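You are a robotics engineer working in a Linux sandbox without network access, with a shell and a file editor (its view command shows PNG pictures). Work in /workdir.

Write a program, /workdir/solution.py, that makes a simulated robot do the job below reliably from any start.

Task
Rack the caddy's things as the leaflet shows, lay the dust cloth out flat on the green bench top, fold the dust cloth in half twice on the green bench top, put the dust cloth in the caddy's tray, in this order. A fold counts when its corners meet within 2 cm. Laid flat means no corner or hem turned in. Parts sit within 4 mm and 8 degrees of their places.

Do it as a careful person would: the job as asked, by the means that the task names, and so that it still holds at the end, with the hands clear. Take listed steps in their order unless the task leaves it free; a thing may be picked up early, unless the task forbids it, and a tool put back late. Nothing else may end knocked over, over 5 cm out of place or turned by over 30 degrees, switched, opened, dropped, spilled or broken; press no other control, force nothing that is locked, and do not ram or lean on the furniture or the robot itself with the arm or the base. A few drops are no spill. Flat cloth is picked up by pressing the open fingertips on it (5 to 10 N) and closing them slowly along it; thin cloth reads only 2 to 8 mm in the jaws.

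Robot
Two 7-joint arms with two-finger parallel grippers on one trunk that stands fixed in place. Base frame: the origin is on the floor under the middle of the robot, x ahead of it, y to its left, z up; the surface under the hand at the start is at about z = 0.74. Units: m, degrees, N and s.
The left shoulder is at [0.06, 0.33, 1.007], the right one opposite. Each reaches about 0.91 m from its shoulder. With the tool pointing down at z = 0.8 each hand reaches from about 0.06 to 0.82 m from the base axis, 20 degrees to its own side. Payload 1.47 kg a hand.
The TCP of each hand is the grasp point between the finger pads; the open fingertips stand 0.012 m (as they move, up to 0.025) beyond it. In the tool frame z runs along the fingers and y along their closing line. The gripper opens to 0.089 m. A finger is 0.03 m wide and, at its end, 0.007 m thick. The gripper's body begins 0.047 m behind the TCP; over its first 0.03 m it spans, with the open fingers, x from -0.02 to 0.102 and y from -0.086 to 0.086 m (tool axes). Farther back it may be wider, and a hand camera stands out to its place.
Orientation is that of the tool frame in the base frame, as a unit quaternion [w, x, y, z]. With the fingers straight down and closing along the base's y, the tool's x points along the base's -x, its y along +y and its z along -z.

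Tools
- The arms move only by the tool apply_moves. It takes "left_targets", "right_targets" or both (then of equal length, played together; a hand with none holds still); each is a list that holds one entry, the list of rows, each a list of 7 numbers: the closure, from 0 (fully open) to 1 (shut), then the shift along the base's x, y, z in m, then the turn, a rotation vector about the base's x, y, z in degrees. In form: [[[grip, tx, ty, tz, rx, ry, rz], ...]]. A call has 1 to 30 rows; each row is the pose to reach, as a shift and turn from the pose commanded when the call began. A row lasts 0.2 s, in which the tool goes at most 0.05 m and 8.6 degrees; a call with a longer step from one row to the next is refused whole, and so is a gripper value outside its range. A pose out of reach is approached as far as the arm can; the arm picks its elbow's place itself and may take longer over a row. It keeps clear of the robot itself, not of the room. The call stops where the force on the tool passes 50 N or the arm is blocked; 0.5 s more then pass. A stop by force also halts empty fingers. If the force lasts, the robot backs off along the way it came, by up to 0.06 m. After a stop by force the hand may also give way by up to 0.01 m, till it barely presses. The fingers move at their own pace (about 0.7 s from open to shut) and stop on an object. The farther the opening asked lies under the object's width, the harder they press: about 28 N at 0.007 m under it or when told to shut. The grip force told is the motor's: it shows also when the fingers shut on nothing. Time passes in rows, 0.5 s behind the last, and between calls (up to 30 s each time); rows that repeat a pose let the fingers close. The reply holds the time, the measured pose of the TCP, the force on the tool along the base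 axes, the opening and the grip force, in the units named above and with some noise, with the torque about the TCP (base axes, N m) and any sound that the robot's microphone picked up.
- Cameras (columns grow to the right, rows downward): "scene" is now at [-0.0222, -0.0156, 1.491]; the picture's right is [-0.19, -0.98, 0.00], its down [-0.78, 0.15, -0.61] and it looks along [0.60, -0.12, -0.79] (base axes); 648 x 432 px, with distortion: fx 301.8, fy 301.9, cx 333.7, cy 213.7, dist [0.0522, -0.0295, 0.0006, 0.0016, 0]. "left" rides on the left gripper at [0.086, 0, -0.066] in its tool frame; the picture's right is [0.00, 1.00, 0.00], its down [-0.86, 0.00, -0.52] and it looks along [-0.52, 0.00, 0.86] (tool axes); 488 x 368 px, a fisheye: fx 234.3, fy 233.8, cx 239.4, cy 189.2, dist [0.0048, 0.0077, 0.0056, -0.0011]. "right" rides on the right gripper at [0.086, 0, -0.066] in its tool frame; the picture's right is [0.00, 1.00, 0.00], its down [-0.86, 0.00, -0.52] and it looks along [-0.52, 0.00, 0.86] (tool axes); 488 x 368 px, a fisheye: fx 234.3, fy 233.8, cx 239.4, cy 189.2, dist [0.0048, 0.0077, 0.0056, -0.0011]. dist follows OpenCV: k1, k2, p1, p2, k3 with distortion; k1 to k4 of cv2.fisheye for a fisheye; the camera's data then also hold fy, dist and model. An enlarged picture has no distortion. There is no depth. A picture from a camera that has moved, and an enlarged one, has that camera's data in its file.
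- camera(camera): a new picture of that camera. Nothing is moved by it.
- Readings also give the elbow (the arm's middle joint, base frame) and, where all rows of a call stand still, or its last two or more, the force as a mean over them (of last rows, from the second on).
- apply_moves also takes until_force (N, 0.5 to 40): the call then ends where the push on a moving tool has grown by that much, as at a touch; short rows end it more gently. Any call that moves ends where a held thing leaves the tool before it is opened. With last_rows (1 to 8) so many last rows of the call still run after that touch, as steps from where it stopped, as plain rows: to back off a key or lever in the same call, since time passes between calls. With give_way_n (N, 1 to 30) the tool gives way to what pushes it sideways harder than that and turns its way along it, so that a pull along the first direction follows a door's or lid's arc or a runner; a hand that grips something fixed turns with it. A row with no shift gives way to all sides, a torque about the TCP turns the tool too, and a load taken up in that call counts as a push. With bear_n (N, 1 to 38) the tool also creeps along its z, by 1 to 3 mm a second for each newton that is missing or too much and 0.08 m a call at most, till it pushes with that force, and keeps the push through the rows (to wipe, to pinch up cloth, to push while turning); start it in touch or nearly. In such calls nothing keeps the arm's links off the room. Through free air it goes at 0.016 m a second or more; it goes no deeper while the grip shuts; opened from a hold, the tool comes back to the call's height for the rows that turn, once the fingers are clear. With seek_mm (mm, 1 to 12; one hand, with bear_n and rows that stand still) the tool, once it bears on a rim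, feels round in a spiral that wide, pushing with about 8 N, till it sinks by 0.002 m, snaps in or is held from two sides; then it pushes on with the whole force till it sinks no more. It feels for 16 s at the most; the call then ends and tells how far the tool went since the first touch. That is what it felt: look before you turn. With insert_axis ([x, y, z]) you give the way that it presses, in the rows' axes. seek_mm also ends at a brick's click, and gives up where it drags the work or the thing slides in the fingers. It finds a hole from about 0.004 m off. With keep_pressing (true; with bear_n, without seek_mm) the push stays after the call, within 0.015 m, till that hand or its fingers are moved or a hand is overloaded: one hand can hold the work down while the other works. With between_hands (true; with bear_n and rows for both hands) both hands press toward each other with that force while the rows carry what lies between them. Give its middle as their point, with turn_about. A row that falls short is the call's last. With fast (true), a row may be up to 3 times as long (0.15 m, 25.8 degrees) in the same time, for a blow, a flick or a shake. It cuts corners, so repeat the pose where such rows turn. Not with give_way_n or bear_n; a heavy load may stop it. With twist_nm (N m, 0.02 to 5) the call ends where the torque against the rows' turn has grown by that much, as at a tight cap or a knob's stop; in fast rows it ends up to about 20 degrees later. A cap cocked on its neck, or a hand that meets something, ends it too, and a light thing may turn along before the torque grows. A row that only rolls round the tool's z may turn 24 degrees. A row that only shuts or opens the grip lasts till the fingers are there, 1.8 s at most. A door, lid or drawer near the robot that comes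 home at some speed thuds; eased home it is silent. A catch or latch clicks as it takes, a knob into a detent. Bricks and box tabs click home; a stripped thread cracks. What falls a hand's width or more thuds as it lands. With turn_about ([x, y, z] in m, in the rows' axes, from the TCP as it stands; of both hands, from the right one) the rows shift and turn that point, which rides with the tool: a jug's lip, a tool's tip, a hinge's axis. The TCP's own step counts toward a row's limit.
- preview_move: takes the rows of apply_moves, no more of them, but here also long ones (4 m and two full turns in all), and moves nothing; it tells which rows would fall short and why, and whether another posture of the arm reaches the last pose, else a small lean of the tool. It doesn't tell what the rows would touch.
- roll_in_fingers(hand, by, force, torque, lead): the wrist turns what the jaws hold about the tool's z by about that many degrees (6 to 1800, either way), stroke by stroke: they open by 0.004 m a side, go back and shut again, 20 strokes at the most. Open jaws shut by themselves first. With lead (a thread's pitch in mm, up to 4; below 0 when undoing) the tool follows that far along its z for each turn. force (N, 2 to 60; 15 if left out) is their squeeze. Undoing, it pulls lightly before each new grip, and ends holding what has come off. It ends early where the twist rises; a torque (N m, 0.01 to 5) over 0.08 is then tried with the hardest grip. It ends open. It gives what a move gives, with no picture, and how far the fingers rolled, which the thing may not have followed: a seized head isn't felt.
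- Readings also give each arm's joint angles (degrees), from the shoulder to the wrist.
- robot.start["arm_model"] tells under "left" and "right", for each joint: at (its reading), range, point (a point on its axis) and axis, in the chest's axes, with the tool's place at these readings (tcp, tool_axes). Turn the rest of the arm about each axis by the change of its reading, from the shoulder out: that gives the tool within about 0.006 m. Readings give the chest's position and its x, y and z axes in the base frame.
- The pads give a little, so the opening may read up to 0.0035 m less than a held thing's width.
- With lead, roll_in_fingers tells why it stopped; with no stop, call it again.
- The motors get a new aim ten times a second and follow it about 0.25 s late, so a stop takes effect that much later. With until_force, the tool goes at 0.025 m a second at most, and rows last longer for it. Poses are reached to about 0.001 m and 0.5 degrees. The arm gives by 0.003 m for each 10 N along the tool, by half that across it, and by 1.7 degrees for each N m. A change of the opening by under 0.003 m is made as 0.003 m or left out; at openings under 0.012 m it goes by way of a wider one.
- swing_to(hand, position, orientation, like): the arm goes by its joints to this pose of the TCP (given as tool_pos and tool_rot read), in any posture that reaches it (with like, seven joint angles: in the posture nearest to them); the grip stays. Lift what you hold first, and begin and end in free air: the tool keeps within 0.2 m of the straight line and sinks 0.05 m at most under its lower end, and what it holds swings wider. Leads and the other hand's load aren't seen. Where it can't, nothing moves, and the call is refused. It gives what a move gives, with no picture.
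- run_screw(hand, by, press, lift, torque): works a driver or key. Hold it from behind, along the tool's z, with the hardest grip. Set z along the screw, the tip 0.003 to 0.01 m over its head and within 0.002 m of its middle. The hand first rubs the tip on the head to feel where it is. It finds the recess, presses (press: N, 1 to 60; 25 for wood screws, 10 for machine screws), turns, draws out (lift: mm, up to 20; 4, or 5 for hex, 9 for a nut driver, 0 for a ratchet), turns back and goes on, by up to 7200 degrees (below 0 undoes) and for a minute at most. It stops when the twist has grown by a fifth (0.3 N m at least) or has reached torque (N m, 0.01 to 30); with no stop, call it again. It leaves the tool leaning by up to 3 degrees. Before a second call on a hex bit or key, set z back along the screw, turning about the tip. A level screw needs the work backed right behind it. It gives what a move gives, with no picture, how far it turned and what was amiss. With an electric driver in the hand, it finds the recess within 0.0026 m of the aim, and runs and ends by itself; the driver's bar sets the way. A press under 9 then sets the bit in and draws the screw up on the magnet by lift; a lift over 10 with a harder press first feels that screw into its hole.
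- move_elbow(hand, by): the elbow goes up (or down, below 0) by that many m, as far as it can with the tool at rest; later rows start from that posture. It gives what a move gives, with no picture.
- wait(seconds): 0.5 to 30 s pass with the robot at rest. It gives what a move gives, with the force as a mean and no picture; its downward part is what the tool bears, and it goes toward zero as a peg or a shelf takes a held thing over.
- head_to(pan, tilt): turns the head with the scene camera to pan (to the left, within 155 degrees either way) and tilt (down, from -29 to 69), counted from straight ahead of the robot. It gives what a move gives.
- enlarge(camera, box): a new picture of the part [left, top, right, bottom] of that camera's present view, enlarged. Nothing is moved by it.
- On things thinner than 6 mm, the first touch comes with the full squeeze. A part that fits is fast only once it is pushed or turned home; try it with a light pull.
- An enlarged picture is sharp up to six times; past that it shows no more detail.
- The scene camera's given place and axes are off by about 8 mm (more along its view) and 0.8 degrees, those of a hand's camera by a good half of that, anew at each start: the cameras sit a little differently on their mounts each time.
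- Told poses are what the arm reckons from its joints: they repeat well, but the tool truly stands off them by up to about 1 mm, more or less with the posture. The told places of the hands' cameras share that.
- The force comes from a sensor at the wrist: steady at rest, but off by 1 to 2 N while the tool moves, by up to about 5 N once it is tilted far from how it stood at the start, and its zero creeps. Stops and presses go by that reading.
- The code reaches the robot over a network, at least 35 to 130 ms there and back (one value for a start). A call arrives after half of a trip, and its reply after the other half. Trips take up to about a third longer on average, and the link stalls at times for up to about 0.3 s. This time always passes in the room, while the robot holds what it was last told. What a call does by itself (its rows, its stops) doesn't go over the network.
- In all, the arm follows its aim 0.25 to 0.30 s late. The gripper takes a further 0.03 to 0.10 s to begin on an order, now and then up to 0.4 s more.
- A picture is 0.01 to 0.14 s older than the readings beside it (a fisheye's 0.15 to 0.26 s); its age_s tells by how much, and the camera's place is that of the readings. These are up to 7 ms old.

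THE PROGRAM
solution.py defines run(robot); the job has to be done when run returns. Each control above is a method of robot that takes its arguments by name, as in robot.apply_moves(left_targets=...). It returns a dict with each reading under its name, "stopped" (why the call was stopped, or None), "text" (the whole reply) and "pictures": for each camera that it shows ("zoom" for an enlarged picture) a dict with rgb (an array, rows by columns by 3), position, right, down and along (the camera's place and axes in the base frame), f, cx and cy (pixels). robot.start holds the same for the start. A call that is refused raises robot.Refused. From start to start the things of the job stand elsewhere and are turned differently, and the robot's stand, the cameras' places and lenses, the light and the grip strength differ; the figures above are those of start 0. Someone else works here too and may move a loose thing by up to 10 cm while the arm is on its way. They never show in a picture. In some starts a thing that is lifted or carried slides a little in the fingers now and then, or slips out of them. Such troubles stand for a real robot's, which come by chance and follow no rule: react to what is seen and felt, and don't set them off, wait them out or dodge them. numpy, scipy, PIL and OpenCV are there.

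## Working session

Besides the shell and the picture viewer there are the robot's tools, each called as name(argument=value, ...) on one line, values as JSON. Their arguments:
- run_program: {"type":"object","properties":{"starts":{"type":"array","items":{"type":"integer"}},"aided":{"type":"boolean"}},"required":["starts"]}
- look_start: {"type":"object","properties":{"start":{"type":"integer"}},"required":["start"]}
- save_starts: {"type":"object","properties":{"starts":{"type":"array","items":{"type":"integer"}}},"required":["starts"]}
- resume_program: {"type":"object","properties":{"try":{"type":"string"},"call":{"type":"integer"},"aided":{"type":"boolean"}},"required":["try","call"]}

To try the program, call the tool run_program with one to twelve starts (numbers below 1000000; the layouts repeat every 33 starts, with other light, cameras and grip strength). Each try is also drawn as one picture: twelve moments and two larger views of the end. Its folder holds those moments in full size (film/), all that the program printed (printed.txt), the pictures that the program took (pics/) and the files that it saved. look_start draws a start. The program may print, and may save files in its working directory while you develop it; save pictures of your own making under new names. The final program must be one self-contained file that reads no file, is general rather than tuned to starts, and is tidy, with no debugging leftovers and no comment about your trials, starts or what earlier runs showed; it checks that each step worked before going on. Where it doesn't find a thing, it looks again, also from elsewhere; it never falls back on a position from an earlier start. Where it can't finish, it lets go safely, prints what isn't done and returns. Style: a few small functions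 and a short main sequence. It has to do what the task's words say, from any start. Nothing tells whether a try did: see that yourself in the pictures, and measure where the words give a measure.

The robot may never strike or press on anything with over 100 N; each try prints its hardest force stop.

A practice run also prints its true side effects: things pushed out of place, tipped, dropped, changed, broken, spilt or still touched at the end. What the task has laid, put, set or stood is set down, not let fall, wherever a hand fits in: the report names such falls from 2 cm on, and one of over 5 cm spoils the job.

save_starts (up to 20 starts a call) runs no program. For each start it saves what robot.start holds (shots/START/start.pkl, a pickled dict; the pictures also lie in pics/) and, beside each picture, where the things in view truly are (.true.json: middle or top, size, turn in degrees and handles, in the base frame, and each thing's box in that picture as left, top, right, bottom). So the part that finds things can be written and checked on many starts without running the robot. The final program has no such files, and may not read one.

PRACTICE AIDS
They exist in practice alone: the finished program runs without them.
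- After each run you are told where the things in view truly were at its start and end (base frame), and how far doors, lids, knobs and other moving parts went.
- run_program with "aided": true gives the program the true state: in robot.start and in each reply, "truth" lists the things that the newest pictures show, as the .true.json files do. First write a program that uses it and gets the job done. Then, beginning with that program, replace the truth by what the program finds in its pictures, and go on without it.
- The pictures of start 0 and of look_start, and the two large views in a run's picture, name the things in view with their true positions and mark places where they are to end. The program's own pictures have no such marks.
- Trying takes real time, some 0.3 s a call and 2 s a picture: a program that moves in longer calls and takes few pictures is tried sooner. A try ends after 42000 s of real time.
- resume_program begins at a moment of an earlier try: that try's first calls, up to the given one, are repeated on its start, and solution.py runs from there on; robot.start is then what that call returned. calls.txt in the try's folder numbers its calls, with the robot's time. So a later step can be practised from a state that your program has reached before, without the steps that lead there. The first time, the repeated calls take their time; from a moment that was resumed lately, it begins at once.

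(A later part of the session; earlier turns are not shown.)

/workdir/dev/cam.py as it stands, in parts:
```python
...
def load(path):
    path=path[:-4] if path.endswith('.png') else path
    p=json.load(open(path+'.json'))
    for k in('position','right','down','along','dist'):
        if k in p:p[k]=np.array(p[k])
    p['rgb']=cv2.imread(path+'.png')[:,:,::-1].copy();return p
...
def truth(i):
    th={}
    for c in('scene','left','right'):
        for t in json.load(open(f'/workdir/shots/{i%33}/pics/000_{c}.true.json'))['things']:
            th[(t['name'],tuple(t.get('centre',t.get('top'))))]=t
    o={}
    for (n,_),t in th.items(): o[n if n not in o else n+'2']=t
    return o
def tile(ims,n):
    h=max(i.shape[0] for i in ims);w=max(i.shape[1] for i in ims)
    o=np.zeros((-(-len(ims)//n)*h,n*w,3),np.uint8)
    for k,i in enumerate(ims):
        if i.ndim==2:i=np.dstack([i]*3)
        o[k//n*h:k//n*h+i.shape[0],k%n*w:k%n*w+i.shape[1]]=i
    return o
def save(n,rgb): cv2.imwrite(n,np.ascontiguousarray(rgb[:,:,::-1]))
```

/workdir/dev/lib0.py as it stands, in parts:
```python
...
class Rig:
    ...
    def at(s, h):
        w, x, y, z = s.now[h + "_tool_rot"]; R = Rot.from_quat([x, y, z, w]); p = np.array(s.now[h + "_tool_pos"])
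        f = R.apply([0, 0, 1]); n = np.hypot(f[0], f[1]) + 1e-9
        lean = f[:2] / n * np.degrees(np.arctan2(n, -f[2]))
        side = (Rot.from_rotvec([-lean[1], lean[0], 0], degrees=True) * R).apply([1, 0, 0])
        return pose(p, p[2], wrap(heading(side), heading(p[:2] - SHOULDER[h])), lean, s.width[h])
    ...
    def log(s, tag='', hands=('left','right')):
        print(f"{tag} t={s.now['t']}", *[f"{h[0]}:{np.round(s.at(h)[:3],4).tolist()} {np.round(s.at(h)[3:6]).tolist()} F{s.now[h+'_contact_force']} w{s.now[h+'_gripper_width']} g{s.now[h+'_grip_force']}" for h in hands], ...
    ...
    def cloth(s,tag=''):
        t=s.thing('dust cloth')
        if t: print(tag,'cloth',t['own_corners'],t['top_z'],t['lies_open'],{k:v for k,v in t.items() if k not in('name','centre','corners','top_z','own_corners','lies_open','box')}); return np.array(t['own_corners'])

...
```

View /tmp/a.png

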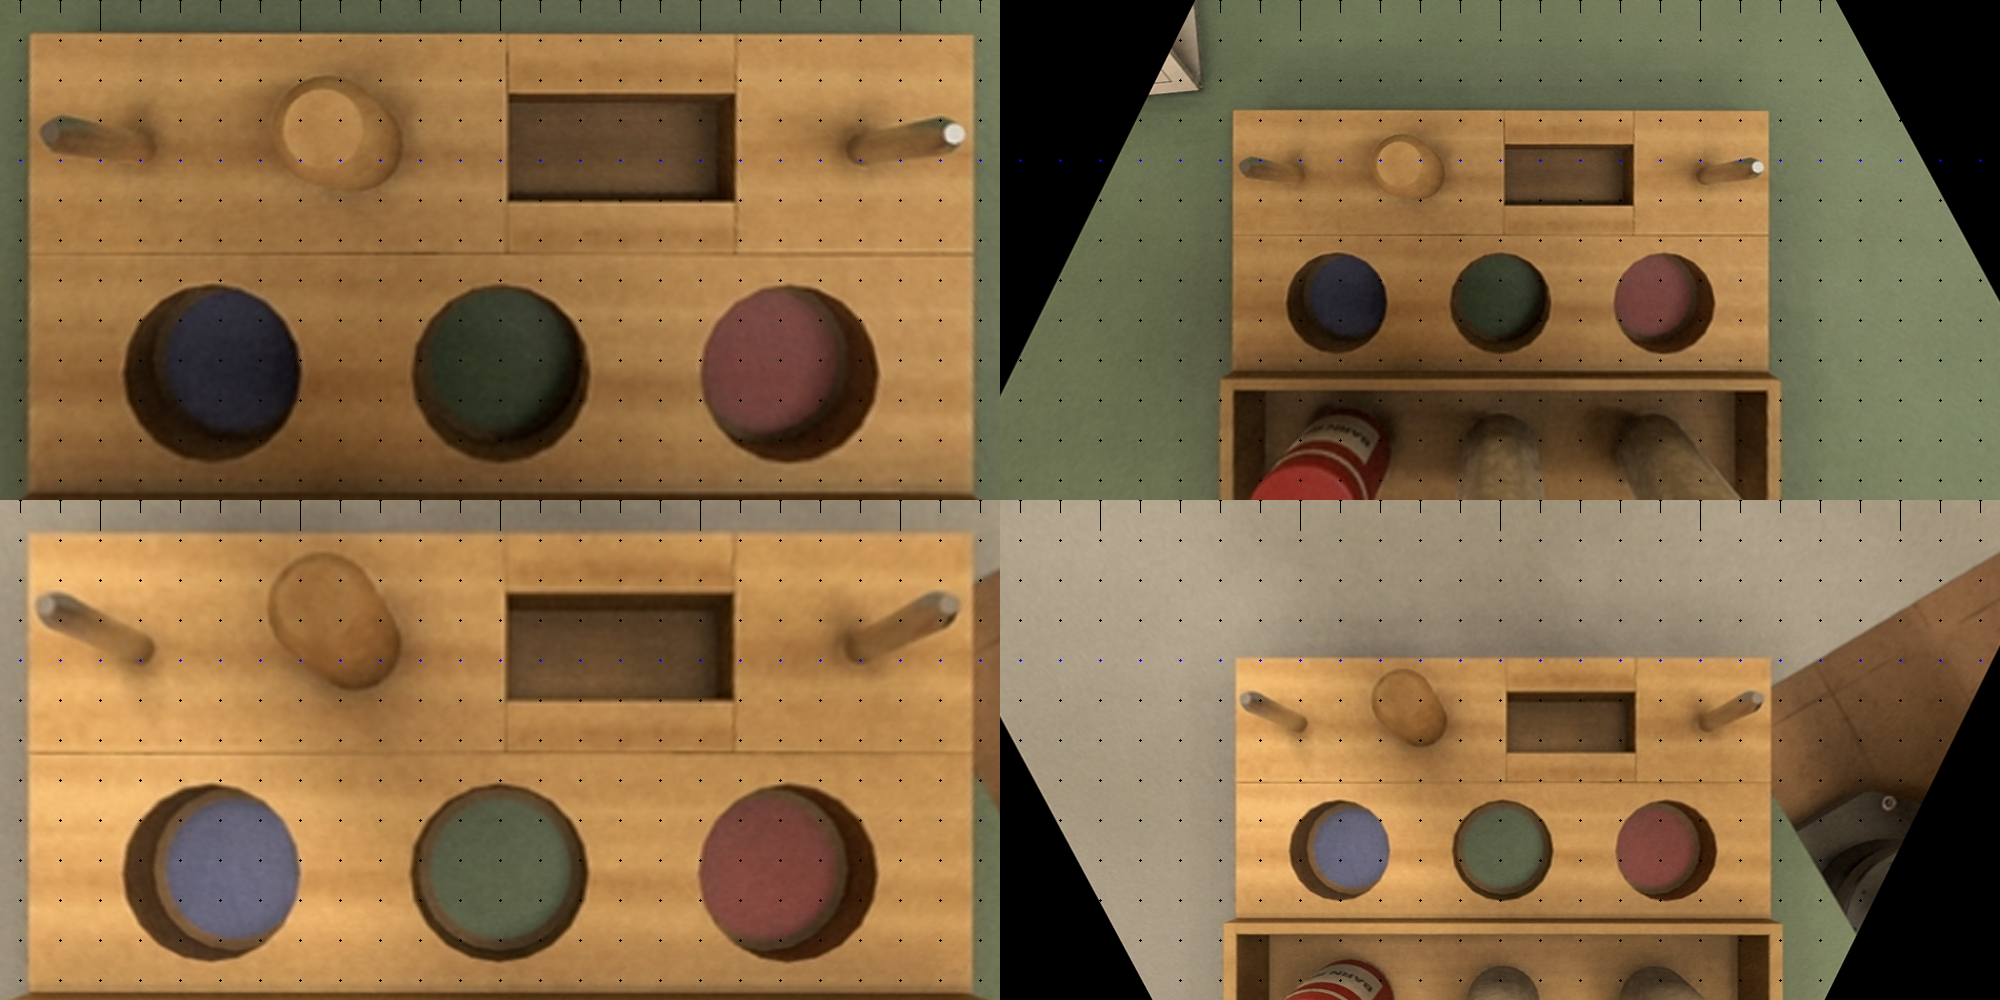

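```bash
cd /workdir
mkdir -p dev/src; cat > dev/src/a_base.py <<'E'
"""Racks the paint caddy's things, then spreads, folds and stows the dust cloth.

Lengths are in metres and angles in degrees, in the base frame unless said otherwise.
"""
from typing import NamedTuple

import cv2
import numpy as np
from scipy.ndimage import map_coordinates
from scipy.spatial.transform import Rotation

BENCH_Z = 0.74
OPEN = 0.089
TIP = 0.0245  # from the TCP to the ends of the shut fingers
SIDE = {"left": 1, "right": -1}
SHOULDER = {"left": np.array([0.06, 0.33, 1.007]), "right": np.array([0.06, -0.33, 1.007])}


class Failed(Exception):
    """A step did not work."""


# ------------------------------------------------------------------ geometry

def unit(angle):
    return np.array([np.cos(np.radians(angle)), np.sin(np.radians(angle))])


def heading(vector):
    return np.degrees(np.arctan2(vector[1], vector[0]))


def wrap(angle, about=0.0, period=360.0):
    return (angle - about + period / 2) % period - period / 2 + about


def distance(a, b):
    return np.linalg.norm(np.subtract(a, b), axis=-1)


def turned(points, angle):
    return np.asarray(points) @ np.array([unit(angle), unit(angle + 90)])


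def placed(points, frame):
    """Points given in a frame (x, y, yaw), in the base frame."""
    return turned(points, frame[2]) + frame[:2]


class Pose(NamedTuple):
    """A hand: its fingertips, the side its camera is on, the way its fingers lean, its opening."""
    x: float
    y: float
    z: float
    yaw: float
    lean_x: float = 0.0
    lean_y: float = 0.0
    width: float = OPEN

    @property
    def xy(self):
        return np.array(self[:2])

    @property
    def rotation(self):
        lean = Rotation.from_rotvec([self.lean_y, -self.lean_x, 0], degrees=True)
        return lean * Rotation.from_euler("xz", [180, self.yaw], degrees=True)

    @property
    def tcp(self):
        return self[:3] - self.rotation.apply([0, 0, TIP])

    def but(self, **changes):
        return self._replace(**changes)

    def moved(self, xy=(0, 0), up=0.0):
        return self.but(x=self.x + xy[0], y=self.y + xy[1], z=self.z + up)

    def leaning(self, lean):
        return self.but(lean_x=self.lean_x + lean[0], lean_y=self.lean_y + lean[1])


def bearing(hand, xy):
    return heading(xy - SHOULDER[hand][:2])


def reaches(hand, pose):
    """Whether the wrist can stretch to this pose without winding up."""
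    axis = pose.rotation.apply([0, 0, 1])
    wrist = pose.tcp - 0.247 * axis - SHOULDER[hand]
    stretch = np.hypot(wrist @ axis, np.linalg.norm(np.cross(wrist, axis)) - 0.076)
    return stretch < 0.635 and abs(pose.yaw - bearing(hand, pose.xy)) < 168


def in_reach(hand, pose, way=None, headroom=0.0):
    """The pose, leaning outward (or along way) no more than reaching it takes."""
    way = unit(bearing(hand, pose.xy)) if way is None else way
    leans = (pose.leaning(angle * way) for angle in range(0, 60, 2))
    return next((p for p in leans if reaches(hand, p.moved(up=headroom))), pose.leaning(45 * way))


# -------------------------------------------------------------------- robot

class Rig:
    """The robot, moved by absolute poses, with what is known about its cameras."""

    def __init__(self, robot):
        self.robot = robot
        self.readings = dict(robot.start)
        self.widths = dict.fromkeys(SIDE, OPEN)
        self.mounts = {camera: np.zeros(6) for camera in ("scene", *SIDE)}
        self.gains = {}

    def call(self, tool, **arguments):
        try:
            reply = getattr(self.robot, tool)(**arguments)
        except self.robot.Refused as refusal:
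            raise Failed(f"{tool} was refused: {refusal}") from None
        self.readings.update(reply)
        return reply

    def pose(self, hand):
        rotation = Rotation.from_quat(np.roll(self.readings[hand + "_tool_rot"], -1))
        fingers = rotation.apply([0, 0, 1])
        tip = self.readings[hand + "_tool_pos"] + TIP * fingers
        lean = unit(heading(fingers)) * np.degrees(np.arctan2(np.hypot(*fingers[:2]), -fingers[2]))
        upright = Rotation.from_rotvec([-lean[1], lean[0], 0], degrees=True) * rotation
        yaw = wrap(heading(upright.apply([1, 0, 0])), bearing(hand, tip[:2]))
        return Pose(*tip, yaw, *lean, self.widths[hand])

    def gap(self, hand):
        return self.readings[hand + "_gripper_width"]

    def push(self, hand):
        return self.readings[hand + "_contact_force"][2]

    def move(self, paths, step=0.044, turn=8.0, rest=0, **options):
        """Leads each hand through its pose or list of poses. Tells whether until_force ended it."""
        keys = np.stack([np.vstack([self.pose(hand), path]) for hand, path in paths.items()], axis=1)
        rows = []
        for a, b in zip(keys, keys[1:]):
            count = max(1, distance(a[:, :3], b[:, :3]).max() / step, distance(a[:, 3:6], b[:, 3:6]).max() / turn)
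            rows += list(np.linspace(a, b, int(np.ceil(count)) + 1)[1:])
        rows += [keys[-1]] * rest
        origin = keys[0]
        while rows:
            count = next((n for n, row in enumerate(rows) if n == 30 or abs(row - origin)[:, 3].max() > 160), len(rows))
            stop = self._play(list(paths), origin, rows[:count], options)
            if stop and "as much as was asked" in stop:
                return True
            if stop and "left the tool" not in stop:
                raise Failed(stop)
            origin, rows = rows[count - 1], rows[count:]
            if stop:
                raise Failed(stop)
        return False

    def _play(self, hands, origin, rows, options):
        targets = {}
        for k, hand in enumerate(hands):
            start, poses = Pose(*origin[k]), [Pose(*row[k]) for row in rows]
            targets[hand + "_targets"] = [np.array([
                [np.clip(1 - p.width / OPEN, 0, 1), *(p.tcp - start.tcp),
                 *(p.rotation * start.rotation.inv()).as_rotvec(degrees=True)] for p in poses]).tolist()]
            self.widths[hand] = poses[-1].width
        return self.call("apply_moves", **targets, **options)["stopped"]

    def grip(self, hand, width):
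        self.move({hand: self.pose(hand).but(width=width)})

    def swing(self, hand, pose):
        way = bearing(hand, pose.xy)
        like = [-SIDE[hand] * way, 10, 0, 100, 0, 70, SIDE[hand] * wrap(pose.yaw - way)]
        self.call("swing_to", hand=hand, position=pose.tcp.tolist(), like=[float(a) for a in like],
                  orientation=np.roll(pose.rotation.as_quat(), 1).tolist())

    def park(self, hand):
        self.swing(hand, Pose(0.22, 0.68 * SIDE[hand], 1.06, 65 * SIDE[hand]))

    def view(self, camera, box=None):
        if box is None:
            picture = self.call("camera", camera=camera)["pictures"][camera]
        else:
            picture = self.call("enlarge", camera=camera, box=box)["pictures"]["zoom"]
        view = View(picture, self.mounts[camera])
        if camera not in self.gains:
            self.gains[camera] = BENCH_COLOUR / bench_colour(view)
        view.rgb *= self.gains[camera]
        return view
E
cat > dev/src/b_vision.py <<'E'


# ------------------------------------------------------------------- vision

BENCH_COLOUR = np.array([105, 120, 85], np.float32)  # all pictures are balanced to this


class View:
    """A picture and its camera. mount is the camera's shift and turn from its told place."""

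    def __init__(self, picture, mount):
        self.picture, self.mount = picture, mount
        self.rgb = picture["rgb"].astype(np.float32) + 1
        self.axes = np.array([picture["right"], picture["down"], picture["along"]])
        self.position = np.array(picture["position"])

    def pixels(self, points, mount=None):
        mount = self.mount if mount is None else mount
        local = ((points - self.position) @ self.axes.T - mount[:3]) @ Rotation.from_rotvec(mount[3:]).as_matrix()
        flat = local[..., :2] / np.maximum(local[..., 2:], 1e-3)
        radius = np.linalg.norm(flat, axis=-1, keepdims=True) + 1e-9
        model, k = self.picture.get("model"), self.picture.get("dist")
        if model == "fisheye":
            angle = np.arctan(radius)
            flat = flat * angle / radius * np.polyval([*k[::-1], 1], angle ** 2)
        elif model == "radial":
            square, skew = np.minimum(radius ** 2, 2.5), np.array([k[3], k[2]])
            flat = flat * (np.polyval([k[4], k[1], k[0], 1], square) + 2 * (flat @ skew)[..., None]) + square * skew
        focus = [self.picture["f"], self.picture.get("fy", self.picture["f"])]
        return flat * focus + [self.picture["cx"], self.picture["cy"]]

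    def plan(self, points, z):
        """The colours at these points of a level plane; black outside the picture."""
        pixels = self.pixels(np.dstack([points, np.full(points.shape[:2], z)]))
        return cv2.remap(self.rgb, pixels.astype(np.float32), None, cv2.INTER_LINEAR)


def grid(centre, half, cell):
    """Points of a level rectangle: x along the columns, y along the rows."""
    x, y = (np.arange(-h, h, cell) for h in np.broadcast_to(half, 2))
    return np.dstack(np.meshgrid(x, y)) + centre


def chroma(rgb):
    rgb = np.log(np.maximum(rgb, 1.0))
    return rgb[..., ::2] - rgb[..., 1:2]


def likeness(rgb, colour, spread):
    return np.exp(-0.5 * (distance(chroma(rgb), chroma(np.array(colour, float))) / spread) ** 2)


def bench_colour(view):
    """The commonest of the greener colours on the plane of the bench."""
    rgb = view.plan(grid((0.7, 0), (0.3, 0.55), 0.008), BENCH_Z).reshape(-1, 3)
    rgb = rgb[rgb.min(axis=1) > 20]
    greenness = -chroma(rgb).max(axis=1)
    return np.median(rgb[greenness > np.percentile(greenness, 98) - 0.09], axis=0)


def side_edges(corners, z, count):
    """Edge samples (x, y, z, inward x, inward y) along a face that lies left of these corners."""
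    samples = []
    for a, b in zip(corners, corners[1:]):
        inward = unit(heading(np.subtract(b, a)) + 90)
        samples += [(*point, z, *inward) for point in np.linspace(a, b, count + 2)[1:-1]]
    return np.array(samples)


def box_edges(centre, half, z, count, hole=False):
    corners = centre + np.multiply(half, [(-1, -1), (1, -1), (1, 1), (-1, 1), (-1, -1)])
    return side_edges(corners[::-1] if hole else corners, z, count)


def round_edges(centre, radius, z, count, hole=False):
    outward = unit(np.arange(count) * 360 / count).T
    return np.c_[centre + radius * outward, np.full(count, z), outward if hole else -outward]


def edges_at(edges, frame):
    return np.c_[placed(edges[:, :2], frame), edges[:, 2], turned(edges[:, 3:], frame[2])]


def match_edges(shade, points, edges, yaws):
    """For each point of a plan: how well a bright face with these edges fits there, and at what yaw."""
    cell = points[0, 1, 0] - points[0, 0, 0]
    slope = np.dstack(np.gradient(cv2.GaussianBlur(shade.astype(np.float32), (0, 0), 1.0))[::-1])
    slope /= np.linalg.norm(slope, axis=2, keepdims=True) + 4
    half = int(distance(edges[:, :2], 0).max() / cell) + 2
    scores = []
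    for yaw in yaws:
        samples = edges_at(edges, (0, 0, yaw))
        kernel = np.zeros((2 * half + 1, 2 * half + 1, 2), np.float32)
        np.add.at(kernel, tuple(np.round(samples[:, 1::-1].T / cell).astype(int) + half), samples[:, 3:])
        scores.append(sum(cv2.filter2D(slope[..., i], -1, kernel[..., i], borderType=cv2.BORDER_CONSTANT)
                          for i in range(2)) / len(edges))
    return np.max(scores, axis=0), np.array(yaws)[np.argmax(scores, axis=0)]


def trace_edges(view, shade, edges, mount, span):
    """Finds the edges within span pixels: which were found, at what pixels, and their normals there."""
    points, inward = edges[:, :3], np.c_[edges[:, 3:], np.zeros(len(edges))]
    pixels = view.pixels(points, mount)
    along = view.pixels(points + 1e-3 * np.cross(inward, [0, 0, 1]), mount) - pixels
    along /= np.linalg.norm(along, axis=1, keepdims=True) + 1e-9
    across = along[:, ::-1] * [1, -1]
    offsets = np.arange(-span, span + 0.1, 0.5)
    lines = [pixels[:, None] + offsets[:, None] * across[:, None] + s * along[:, None] for s in (-1.5, 0, 1.5)]
    values = map_coordinates(shade, np.array(lines).T[::-1], order=1, cval=-1e4).mean(axis=2).T
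    slope = np.gradient(values, 0.5, axis=1)
    peak = slope.argmax(axis=1).clip(1, len(offsets) - 2)
    before, top, after = (slope[np.arange(len(peak)), peak + d] for d in (-1, 0, 1))
    side_hidden = ((view.position - points) * inward).sum(axis=1) > -0.015
    found = side_hidden & (values.min(axis=1) > -300) & (top > 4) & (top >= before) & (top >= after)
    offset = offsets[peak] + 0.25 * (before - after) / np.minimum(before - 2 * top + after, -1e-6)
    return found, (pixels + offset[:, None] * across)[found], across[found]


def fit_edges(views, shading, edges, frame, spans, mount_play=1e-6):
    """Fits a frame (x, y, yaw) and the camera's mount to the edges; adds the share of them that fit."""
    shades = [cv2.GaussianBlur(shading(view.rgb).astype(np.float32), (0, 0), 0.7) for view in views]
    guess = state = np.r_[frame, views[0].mount]
    play = np.r_[0.02, 0.02, 10, np.repeat([mount_play, 2 * mount_play], 3)]
    for span in spans:
        traces = [trace_edges(view, shade, edges_at(edges, state), state[3:], span) for view, shade in zip(views, shades)]

        def misses(trial):
            points = edges_at(edges, trial)[:, :3]
            return np.concatenate([((view.pixels(points[found], trial[3:]) - pixels) * normals).sum(axis=1)
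                                   for view, (found, pixels, normals) in zip(views, traces)])

        slopes = np.array([(misses(state + change) - misses(state)) / 0.01 for change in 0.01 * np.diag(play)]).T
        for tolerance in (span / 2, span / 4, span / 8, span / 8):
            miss = misses(state)
            weighted = slopes.T / (1 + (miss / tolerance) ** 2)
            state = state - play * np.linalg.solve(weighted @ slopes + np.eye(9), weighted @ miss + (state - guess) / play)
    return state[:3], state[3:], np.sum(abs(misses(state)) < 0.8) / (len(views) * len(edges))
E
cat > dev/src/c_caddy.py <<'E'


# ---------------------------------------------------------------- the caddy
# Its frame has the origin in the middle of its tray and y toward its rack.

TRAY_Z, RACK_Z, WALL_Z, PIN_Z = 0.746, 0.770, 0.780, 0.811
CADDY_MIDDLE = np.array([0, 0.057])
CADDY_EDGES = np.vstack([
    side_edges([(-0.118, 0.115), (-0.118, -0.118), (0.118, -0.118), (0.118, 0.115)], WALL_Z, 20),
    side_edges([(0.118, 0.125), (0.118, 0.232), (-0.118, 0.232), (-0.118, 0.125)], RACK_Z, 16),
    box_edges((0, 0), (0.112, 0.112), WALL_Z, 20, hole=True),
    box_edges((0.03, 0.2033), (0.0285, 0.0135), RACK_Z, 6, hole=True),
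    *(round_edges((x, 0.1468), 0.022, RACK_Z, 24, hole=True) for x in (-0.072, 0, 0.072))])


def woodiness(rgb):
    return rgb @ np.array([1, -0.5, -0.3], np.float32)


def search_caddy(view, centre, half):
    """The caddy's rough frame within half of centre, and how well it matches."""
    points = grid(centre, np.add(half, 0.25), 0.004)
    score, yaw = match_edges(woodiness(view.plan(points, 0.776)), points, CADDY_EDGES, np.arange(-180, 180, 3))
    best = np.unravel_index(score.argmax(), score.shape)
    return np.r_[points[best], yaw[best]], score[best]
E
cat > dev/load.py <<'E'
import sys,glob; sys.path.insert(0,'/workdir/dev')
import cam; from cam import truth,tile,save
exec(''.join(open(f).read() for f in sorted(glob.glob('/workdir/dev/src/[a-y]_*.py'))))
def V(path,gain=None,mount=np.zeros(6)):
    v=View(cam.load(path),mount); v.gain=BENCH_COLOUR/bench_colour(v) if gain is None else gain; v.rgb*=v.gain; return v
E
python3 - <<'E'
import sys,time; sys.path.insert(0,'/workdir/dev')
from load import *
for f in sorted(glob.glob('/workdir/runs/00[47]_start*/pics/*_scene.png')):
    if '000_' in f or f!=sorted(glob.glob(f.rsplit('/',1)[0]+'/*_scene.png'))[1]: continue
    i=int(f.split('start')[-1].split('/')[0]); t=truth(i)["caddy's tray"]; v=V(f); t0=time.time()
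    c,s=search_caddy(v,(0.62,-0.3),(0.25,0.5)); t1=time.time()-t0; c2,m,q=fit_edges([v],woodiness,CADDY_EDGES,c,(3,2,2))
    print(i,v.gain.round(2),((c[:2]-t['top'][:2])*1000).round(),round(wrap(c[2]-t['yaw'])),round(s,2),((c2[:2]-t['top'][:2])*1000).round(),round(wrap(c2[2]-t['yaw']),1),round(q,2),round(t1,1))
for d in sorted(glob.glob('/workdir/runs/007_start*')):
    i=int(d.split('start')[-1]); t=truth(i)["caddy's tray"]; fs=sorted(glob.glob(d+'/pics/0[0-2]*_right.png'))[1:]; vs=[V(f) for f in fs]; print(i,[v.gain.round(2).tolist() for v in vs[:3]])
    c,s=search_caddy(vs[0],t['top'][:2],0.12); c1,m1,q1=fit_edges(vs[:1],woodiness,CADDY_EDGES,c,(8,4,3,2),0.004); t0=time.time()
    c3,m3,q3=fit_edges(vs[:3],woodiness,CADDY_EDGES,c1,(8,4,3,2),0.004); t1=time.time()-t0; c5,m5,q5=fit_edges(vs,woodiness,CADDY_EDGES,c1,(8,4,3,2),0.004)
    e=lambda c:(((c[:2]-t['top'][:2])*1000).round(1).tolist(),float(round(wrap(c[2]-t['yaw']),2)))
    print('  ',e(c),round(s,2),e(c1),round(q1,2),e(c3),round(q3,2),e(c5),(m3*1000).round(1),(m5*1000).round(1),round(t1,2))
    for v in vs: v.mount=m3
    print('   single',[e(fit_edges([v],woodiness,CADDY_EDGES,c3,(4,2,2))[0]) for v in vs])
E
```

```text
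0 [0.86 0.93 0.91] [  2. -10.] 1 0.46 [ 4. -9.] -0.2 0.38 1.1
1 [0.77 0.82 0.81] [  9. -12.] -2 0.49 [  8. -13.] 0.5 0.44 1.0
10 [0.94 1.04 1.04] [-18.  22.] 4 0.36 [-10.  25.] 1.2 0.22 1.1
2 [0.92 1.   0.98] [-10. -13.] 0 0.49 [ -4. -12.] -0.2 0.43 1.4
3 [0.99 1.03 0.98] [-26.  17.] 0 0.49 [-18.  13.] 0.9 0.51 1.1
4 [0.92 1.   1.02] [ -4. -14.] 0 0.51 [ -1. -19.] 0.2 0.38 1.0
5 [0.92 0.99 0.99] [-18.   6.] 1 0.47 [-11.   4.] 0.1 0.37 1.1
6 [0.93 1.01 1.02] [22. -7.] 0 0.53 [24. -9.] 0.0 0.41 1.1
7 [0.83 0.89 0.84] [-4.  7.] -1 0.39 [-3.  4.] -1.5 0.33 1.3
8 [0.9  0.91 0.86] [-14.   6.] -2 0.4 [-9.  6.] -1.1 0.24 1.1
9 [0.83 0.9  0.87] [4. 0.] 2 0.48 [ 5. -0.] -0.4 0.41 1.1
0 [0.86 0.93 0.91] [  2. -10.] 1 0.45 [ 4. -9.] -0.1 0.38 1.1
18 [0.81 0.87 0.86] [ 7. 14.] -2 0.41 [ 4. 16.] 0.6 0.33 1.1
30 [0.89 0.95 0.94] [-4. -7.] 1 0.48 [  5. -14.] 0.5 0.32 1.0
34 [0.88 0.96 0.96] [-3.  8.] -2 0.49 [-0. 11.] -0.3 0.42 1.0
35 [0.9  0.98 0.95] [-6.  7.] 0 0.49 [2. 5.] -0.2 0.4 1.0
42 [0.94 1.02 1.  ] [-12.  12.] 2 0.49 [-12.  10.] 0.0 0.37 1.2
0 [[0.8399999737739563, 0.9200000166893005, 0.8899999856948853], [0.949999988079071, 1.0199999809265137, 1.0], [0.9900000095367432, 1.0299999713897705, 1.0099999904632568]]
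   ([2.0, 2.0], 1.0) 0.4 ([4.5, 1.1], -0.1) 0.43 ([-0.5, 0.4], 0.01) 0.42 ([-0.9, 0.8], -0.43) [-0.7  1.3  6.4 -1.4  6.   3.7] [-0.1  0.9  6.1 -3.2  1.4  9.3] 0.03
   single [([-0.6, 0.0], -0.08), ([0.3, 0.4], -0.01), ([-0.7, 1.4], -0.26), ([-2.0, 0.3], 0.07), ([-1.2, -0.1], -0.09)]
18 [[0.8299999833106995, 0.8999999761581421, 0.8700000047683716], [0.8500000238418579, 0.9399999976158142, 0.9300000071525574], [0.8399999737739563, 0.8999999761581421, 0.8899999856948853]]
   ([-2.0, 6.0], 1.0) 0.5 ([-1.0, 1.0], 0.8) 0.44 ([-0.8, -0.4], 0.75) 0.42 ([-0.6, -0.3], 0.71) [ 0.   3.6 -2.6 -1.   8.6  5. ] [ 0.9  3.9 -2.3  0.5  5.8  4.9] 0.03
   single [([-1.0, -0.1], 0.72), ([-0.9, -0.6], 0.81), ([-0.2, -0.3], 0.59), ([-0.1, -1.6], 0.71), ([-1.4, 0.0], 0.86)]
30 [[0.8600000143051147, 0.9300000071525574, 0.8600000143051147], [0.9200000166893005, 0.9800000190734863, 0.9100000262260437], [0.8700000047683716, 0.9200000166893005, 0.8500000238418579]]
   ([2.0, -6.0], 1.0) 0.43 ([-3.9, -1.8], 0.14) 0.43 ([-0.8, -1.1], 0.15) 0.43 ([-0.7, -1.1], -0.03) [-0.4  2.7 -8.4 -3.5 -7.1 -4.5] [  0.3   0.9  -9.4  -8.6 -10.4  -0.9] 0.03
   single [([-0.8, -0.8], 0.14), ([-1.0, -1.2], 0.13), ([-0.6, -1.3], 0.18), ([0.5, -1.8], 0.31), ([-0.7, 0.5], 0.24)]
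34 [[0.8399999737739563, 0.9200000166893005, 0.8999999761581421], [0.8299999833106995, 0.8899999856948853, 0.8899999856948853], [0.8299999833106995, 0.8899999856948853, 0.8799999952316284]]
   ([2.0, 6.0], 1.0) 0.51 ([1.0, -0.4], 0.4) 0.44 ([0.7, 0.5], 0.4) 0.44 ([1.3, 0.4], 0.01) [-0.6 -1.5  3.6 -2.3  5.7  3.6] [-0.1 -1.2  3.8 -0.8  1.7  9. ] 0.03
   single [([0.6, 0.4], 0.41), ([0.6, 0.6], 0.47), ([0.8, 0.4], 0.3), ([1.4, 0.3], 0.35), ([0.4, 0.9], 0.26)]
35 [[0.9700000286102295, 1.0700000524520874, 1.0499999523162842], [1.0499999523162842, 1.149999976158142, 1.1399999856948853], [1.0, 1.0800000429153442, 1.0499999523162842]]
   ([6.0, 2.0], 0.0) 0.53 ([3.5, 4.3], -0.02) 0.42 ([1.2, 0.7], 0.2) 0.44 ([1.0, 0.8], 0.2) [ 4.5  1.9  0.3 -3.9  0.3 -0.9] [ 4.4  1.3 -0.  -5.8  0.3 -1.5] 0.03
   single [([0.9, 0.1], 0.03), ([1.4, 1.1], 0.34), ([1.0, 0.8], 0.16), ([1.5, 0.6], -0.05), ([0.6, 0.9], 0.26)]
42 [[0.7900000214576721, 0.8799999952316284, 0.8700000047683716], [0.7799999713897705, 0.8700000047683716, 0.8600000143051147], [0.800000011920929, 0.8600000143051147, 0.8500000238418579]]
   ([-2.0, 6.0], -1.0) 0.58 ([-1.7, 6.3], 0.15) 0.51 ([0.4, 0.5], 0.18) 0.46 ([0.6, 0.3], 0.36) [ 5.2 -1.8 -0.5  2.8  1.4 -0.1] [ 5.  -1.6 -0.1  3.8  3.  -2.8] 0.05
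   single [([0.3, 0.4], 0.2), ([0.4, 0.4], 0.13), ([0.4, 0.5], 0.21), ([0.7, 0.9], 0.07), ([-0.1, -0.1], 0.23)]
```

```bash
cd /workdir; python3 - <<'E'
import sys,time; sys.path.insert(0,'/workdir/dev')
from load import *
np.set_printoptions(suppress=True,linewidth=200)
S={};ims=[]
for d in sorted(glob.glob('/workdir/runs/007_start*')):
    i=int(d.split('start')[-1]); T=truth(i); t=T["caddy's tray"]; fs=sorted(glob.glob(d+'/pics/0[0-2]*_right.png'))[1:]; g=V(fs[0]).gain; vs=[V(f,g) for f in fs]
    c,m,q=fit_edges(vs,woodiness,CADDY_EDGES,np.r_[t['top'][:2],t['yaw']],(8,4,3,2),0.004)
    for v in vs[:3]:
        v.mount=m
        for n,o in T.items():
            if 'pot' in n: rs={n:.01}
            elif 'tape' in n: rs={n:.019}
            elif 'sleeve' in n: rs={'sleeve':.0135,'core':.0065}
            elif 'sponge' in n: rs={n:.005}
            else: continue
            for k,r in rs.items():
                a=v.plan((o['centre'][:2]+r*unit(np.arange(0,360,10)).T)[None],o['foot_top_z'][1])[0]
                if a.min()>0: S.setdefault(k,[]).append(np.median(a,0))
        for k,(u,w,z) in dict(rack=(.0,.18,.77),floor=(0,-.02,.746),wb=(-.072,.147,.746),wg=(0,.147,.746),wr=(.072,.147,.746),bench=(-.15,0,.74)).items():
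            a=v.plan(placed([(u,w)],c)[None],z)[0,0]
            if a.min()>0: S.setdefault(k,[]).append(a)
    ims.append(vs[1].rgb.clip(0,255).astype(np.uint8))
for k,a in S.items():
    a=np.array(a); c=chroma(a); print(k,np.median(a,0).round(),np.median(c,0).round(2),c.std(0).round(2),a[:,1].min().round(),a[:,1].max().round())
save('/tmp/a.png',tile(ims,3))
E
```

```text
blue tester pot [ 91. 101. 129.] [-0.11  0.21] [0.01 0.02] 89.0 126.0
green tester pot [ 83. 119.  63.] [-0.34 -0.61] [0.02 0.05] 91.0 129.0
red tester pot [153.  74.  59.] [ 0.75 -0.22] [0.16 0.05] 40.0 106.0
sleeve [158. 151. 116.] [ 0.05 -0.27] [0.01 0.03] 125.0 186.0
core [ 79.  93. 114.] [-0.17  0.2 ] [0.06 0.07] 61.0 134.0
yellow edging tape [175. 149.  49.] [ 0.16 -1.11] [0.02 0.07] 134.0 170.0
purple edging tape [105.  77. 103.] [0.28 0.29] [0.02 0.01] 67.0 93.0
sanding sponge [176. 148.  47.] [ 0.18 -1.15] [0.02 0.04] 121.0 159.0
floor [104.  83.  50.] [ 0.22 -0.51] [0.02 0.03] 69.0 103.0
wb [79. 85. 97.] [-0.07  0.14] [0.02 0.03] 52.0 102.0
wg [71. 85. 58.] [-0.18 -0.38] [0.04 0.04] 64.0 116.0
wr [102.  55.  46.] [ 0.61 -0.19] [0.08 0.02] 37.0 75.0
bench [106. 122.  88.] [-0.13 -0.31] [0.05 0.05] 94.0 129.0
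rack [167. 137.  79.] [ 0.21 -0.54] [0.01 0.02] 117.0 164.0
```

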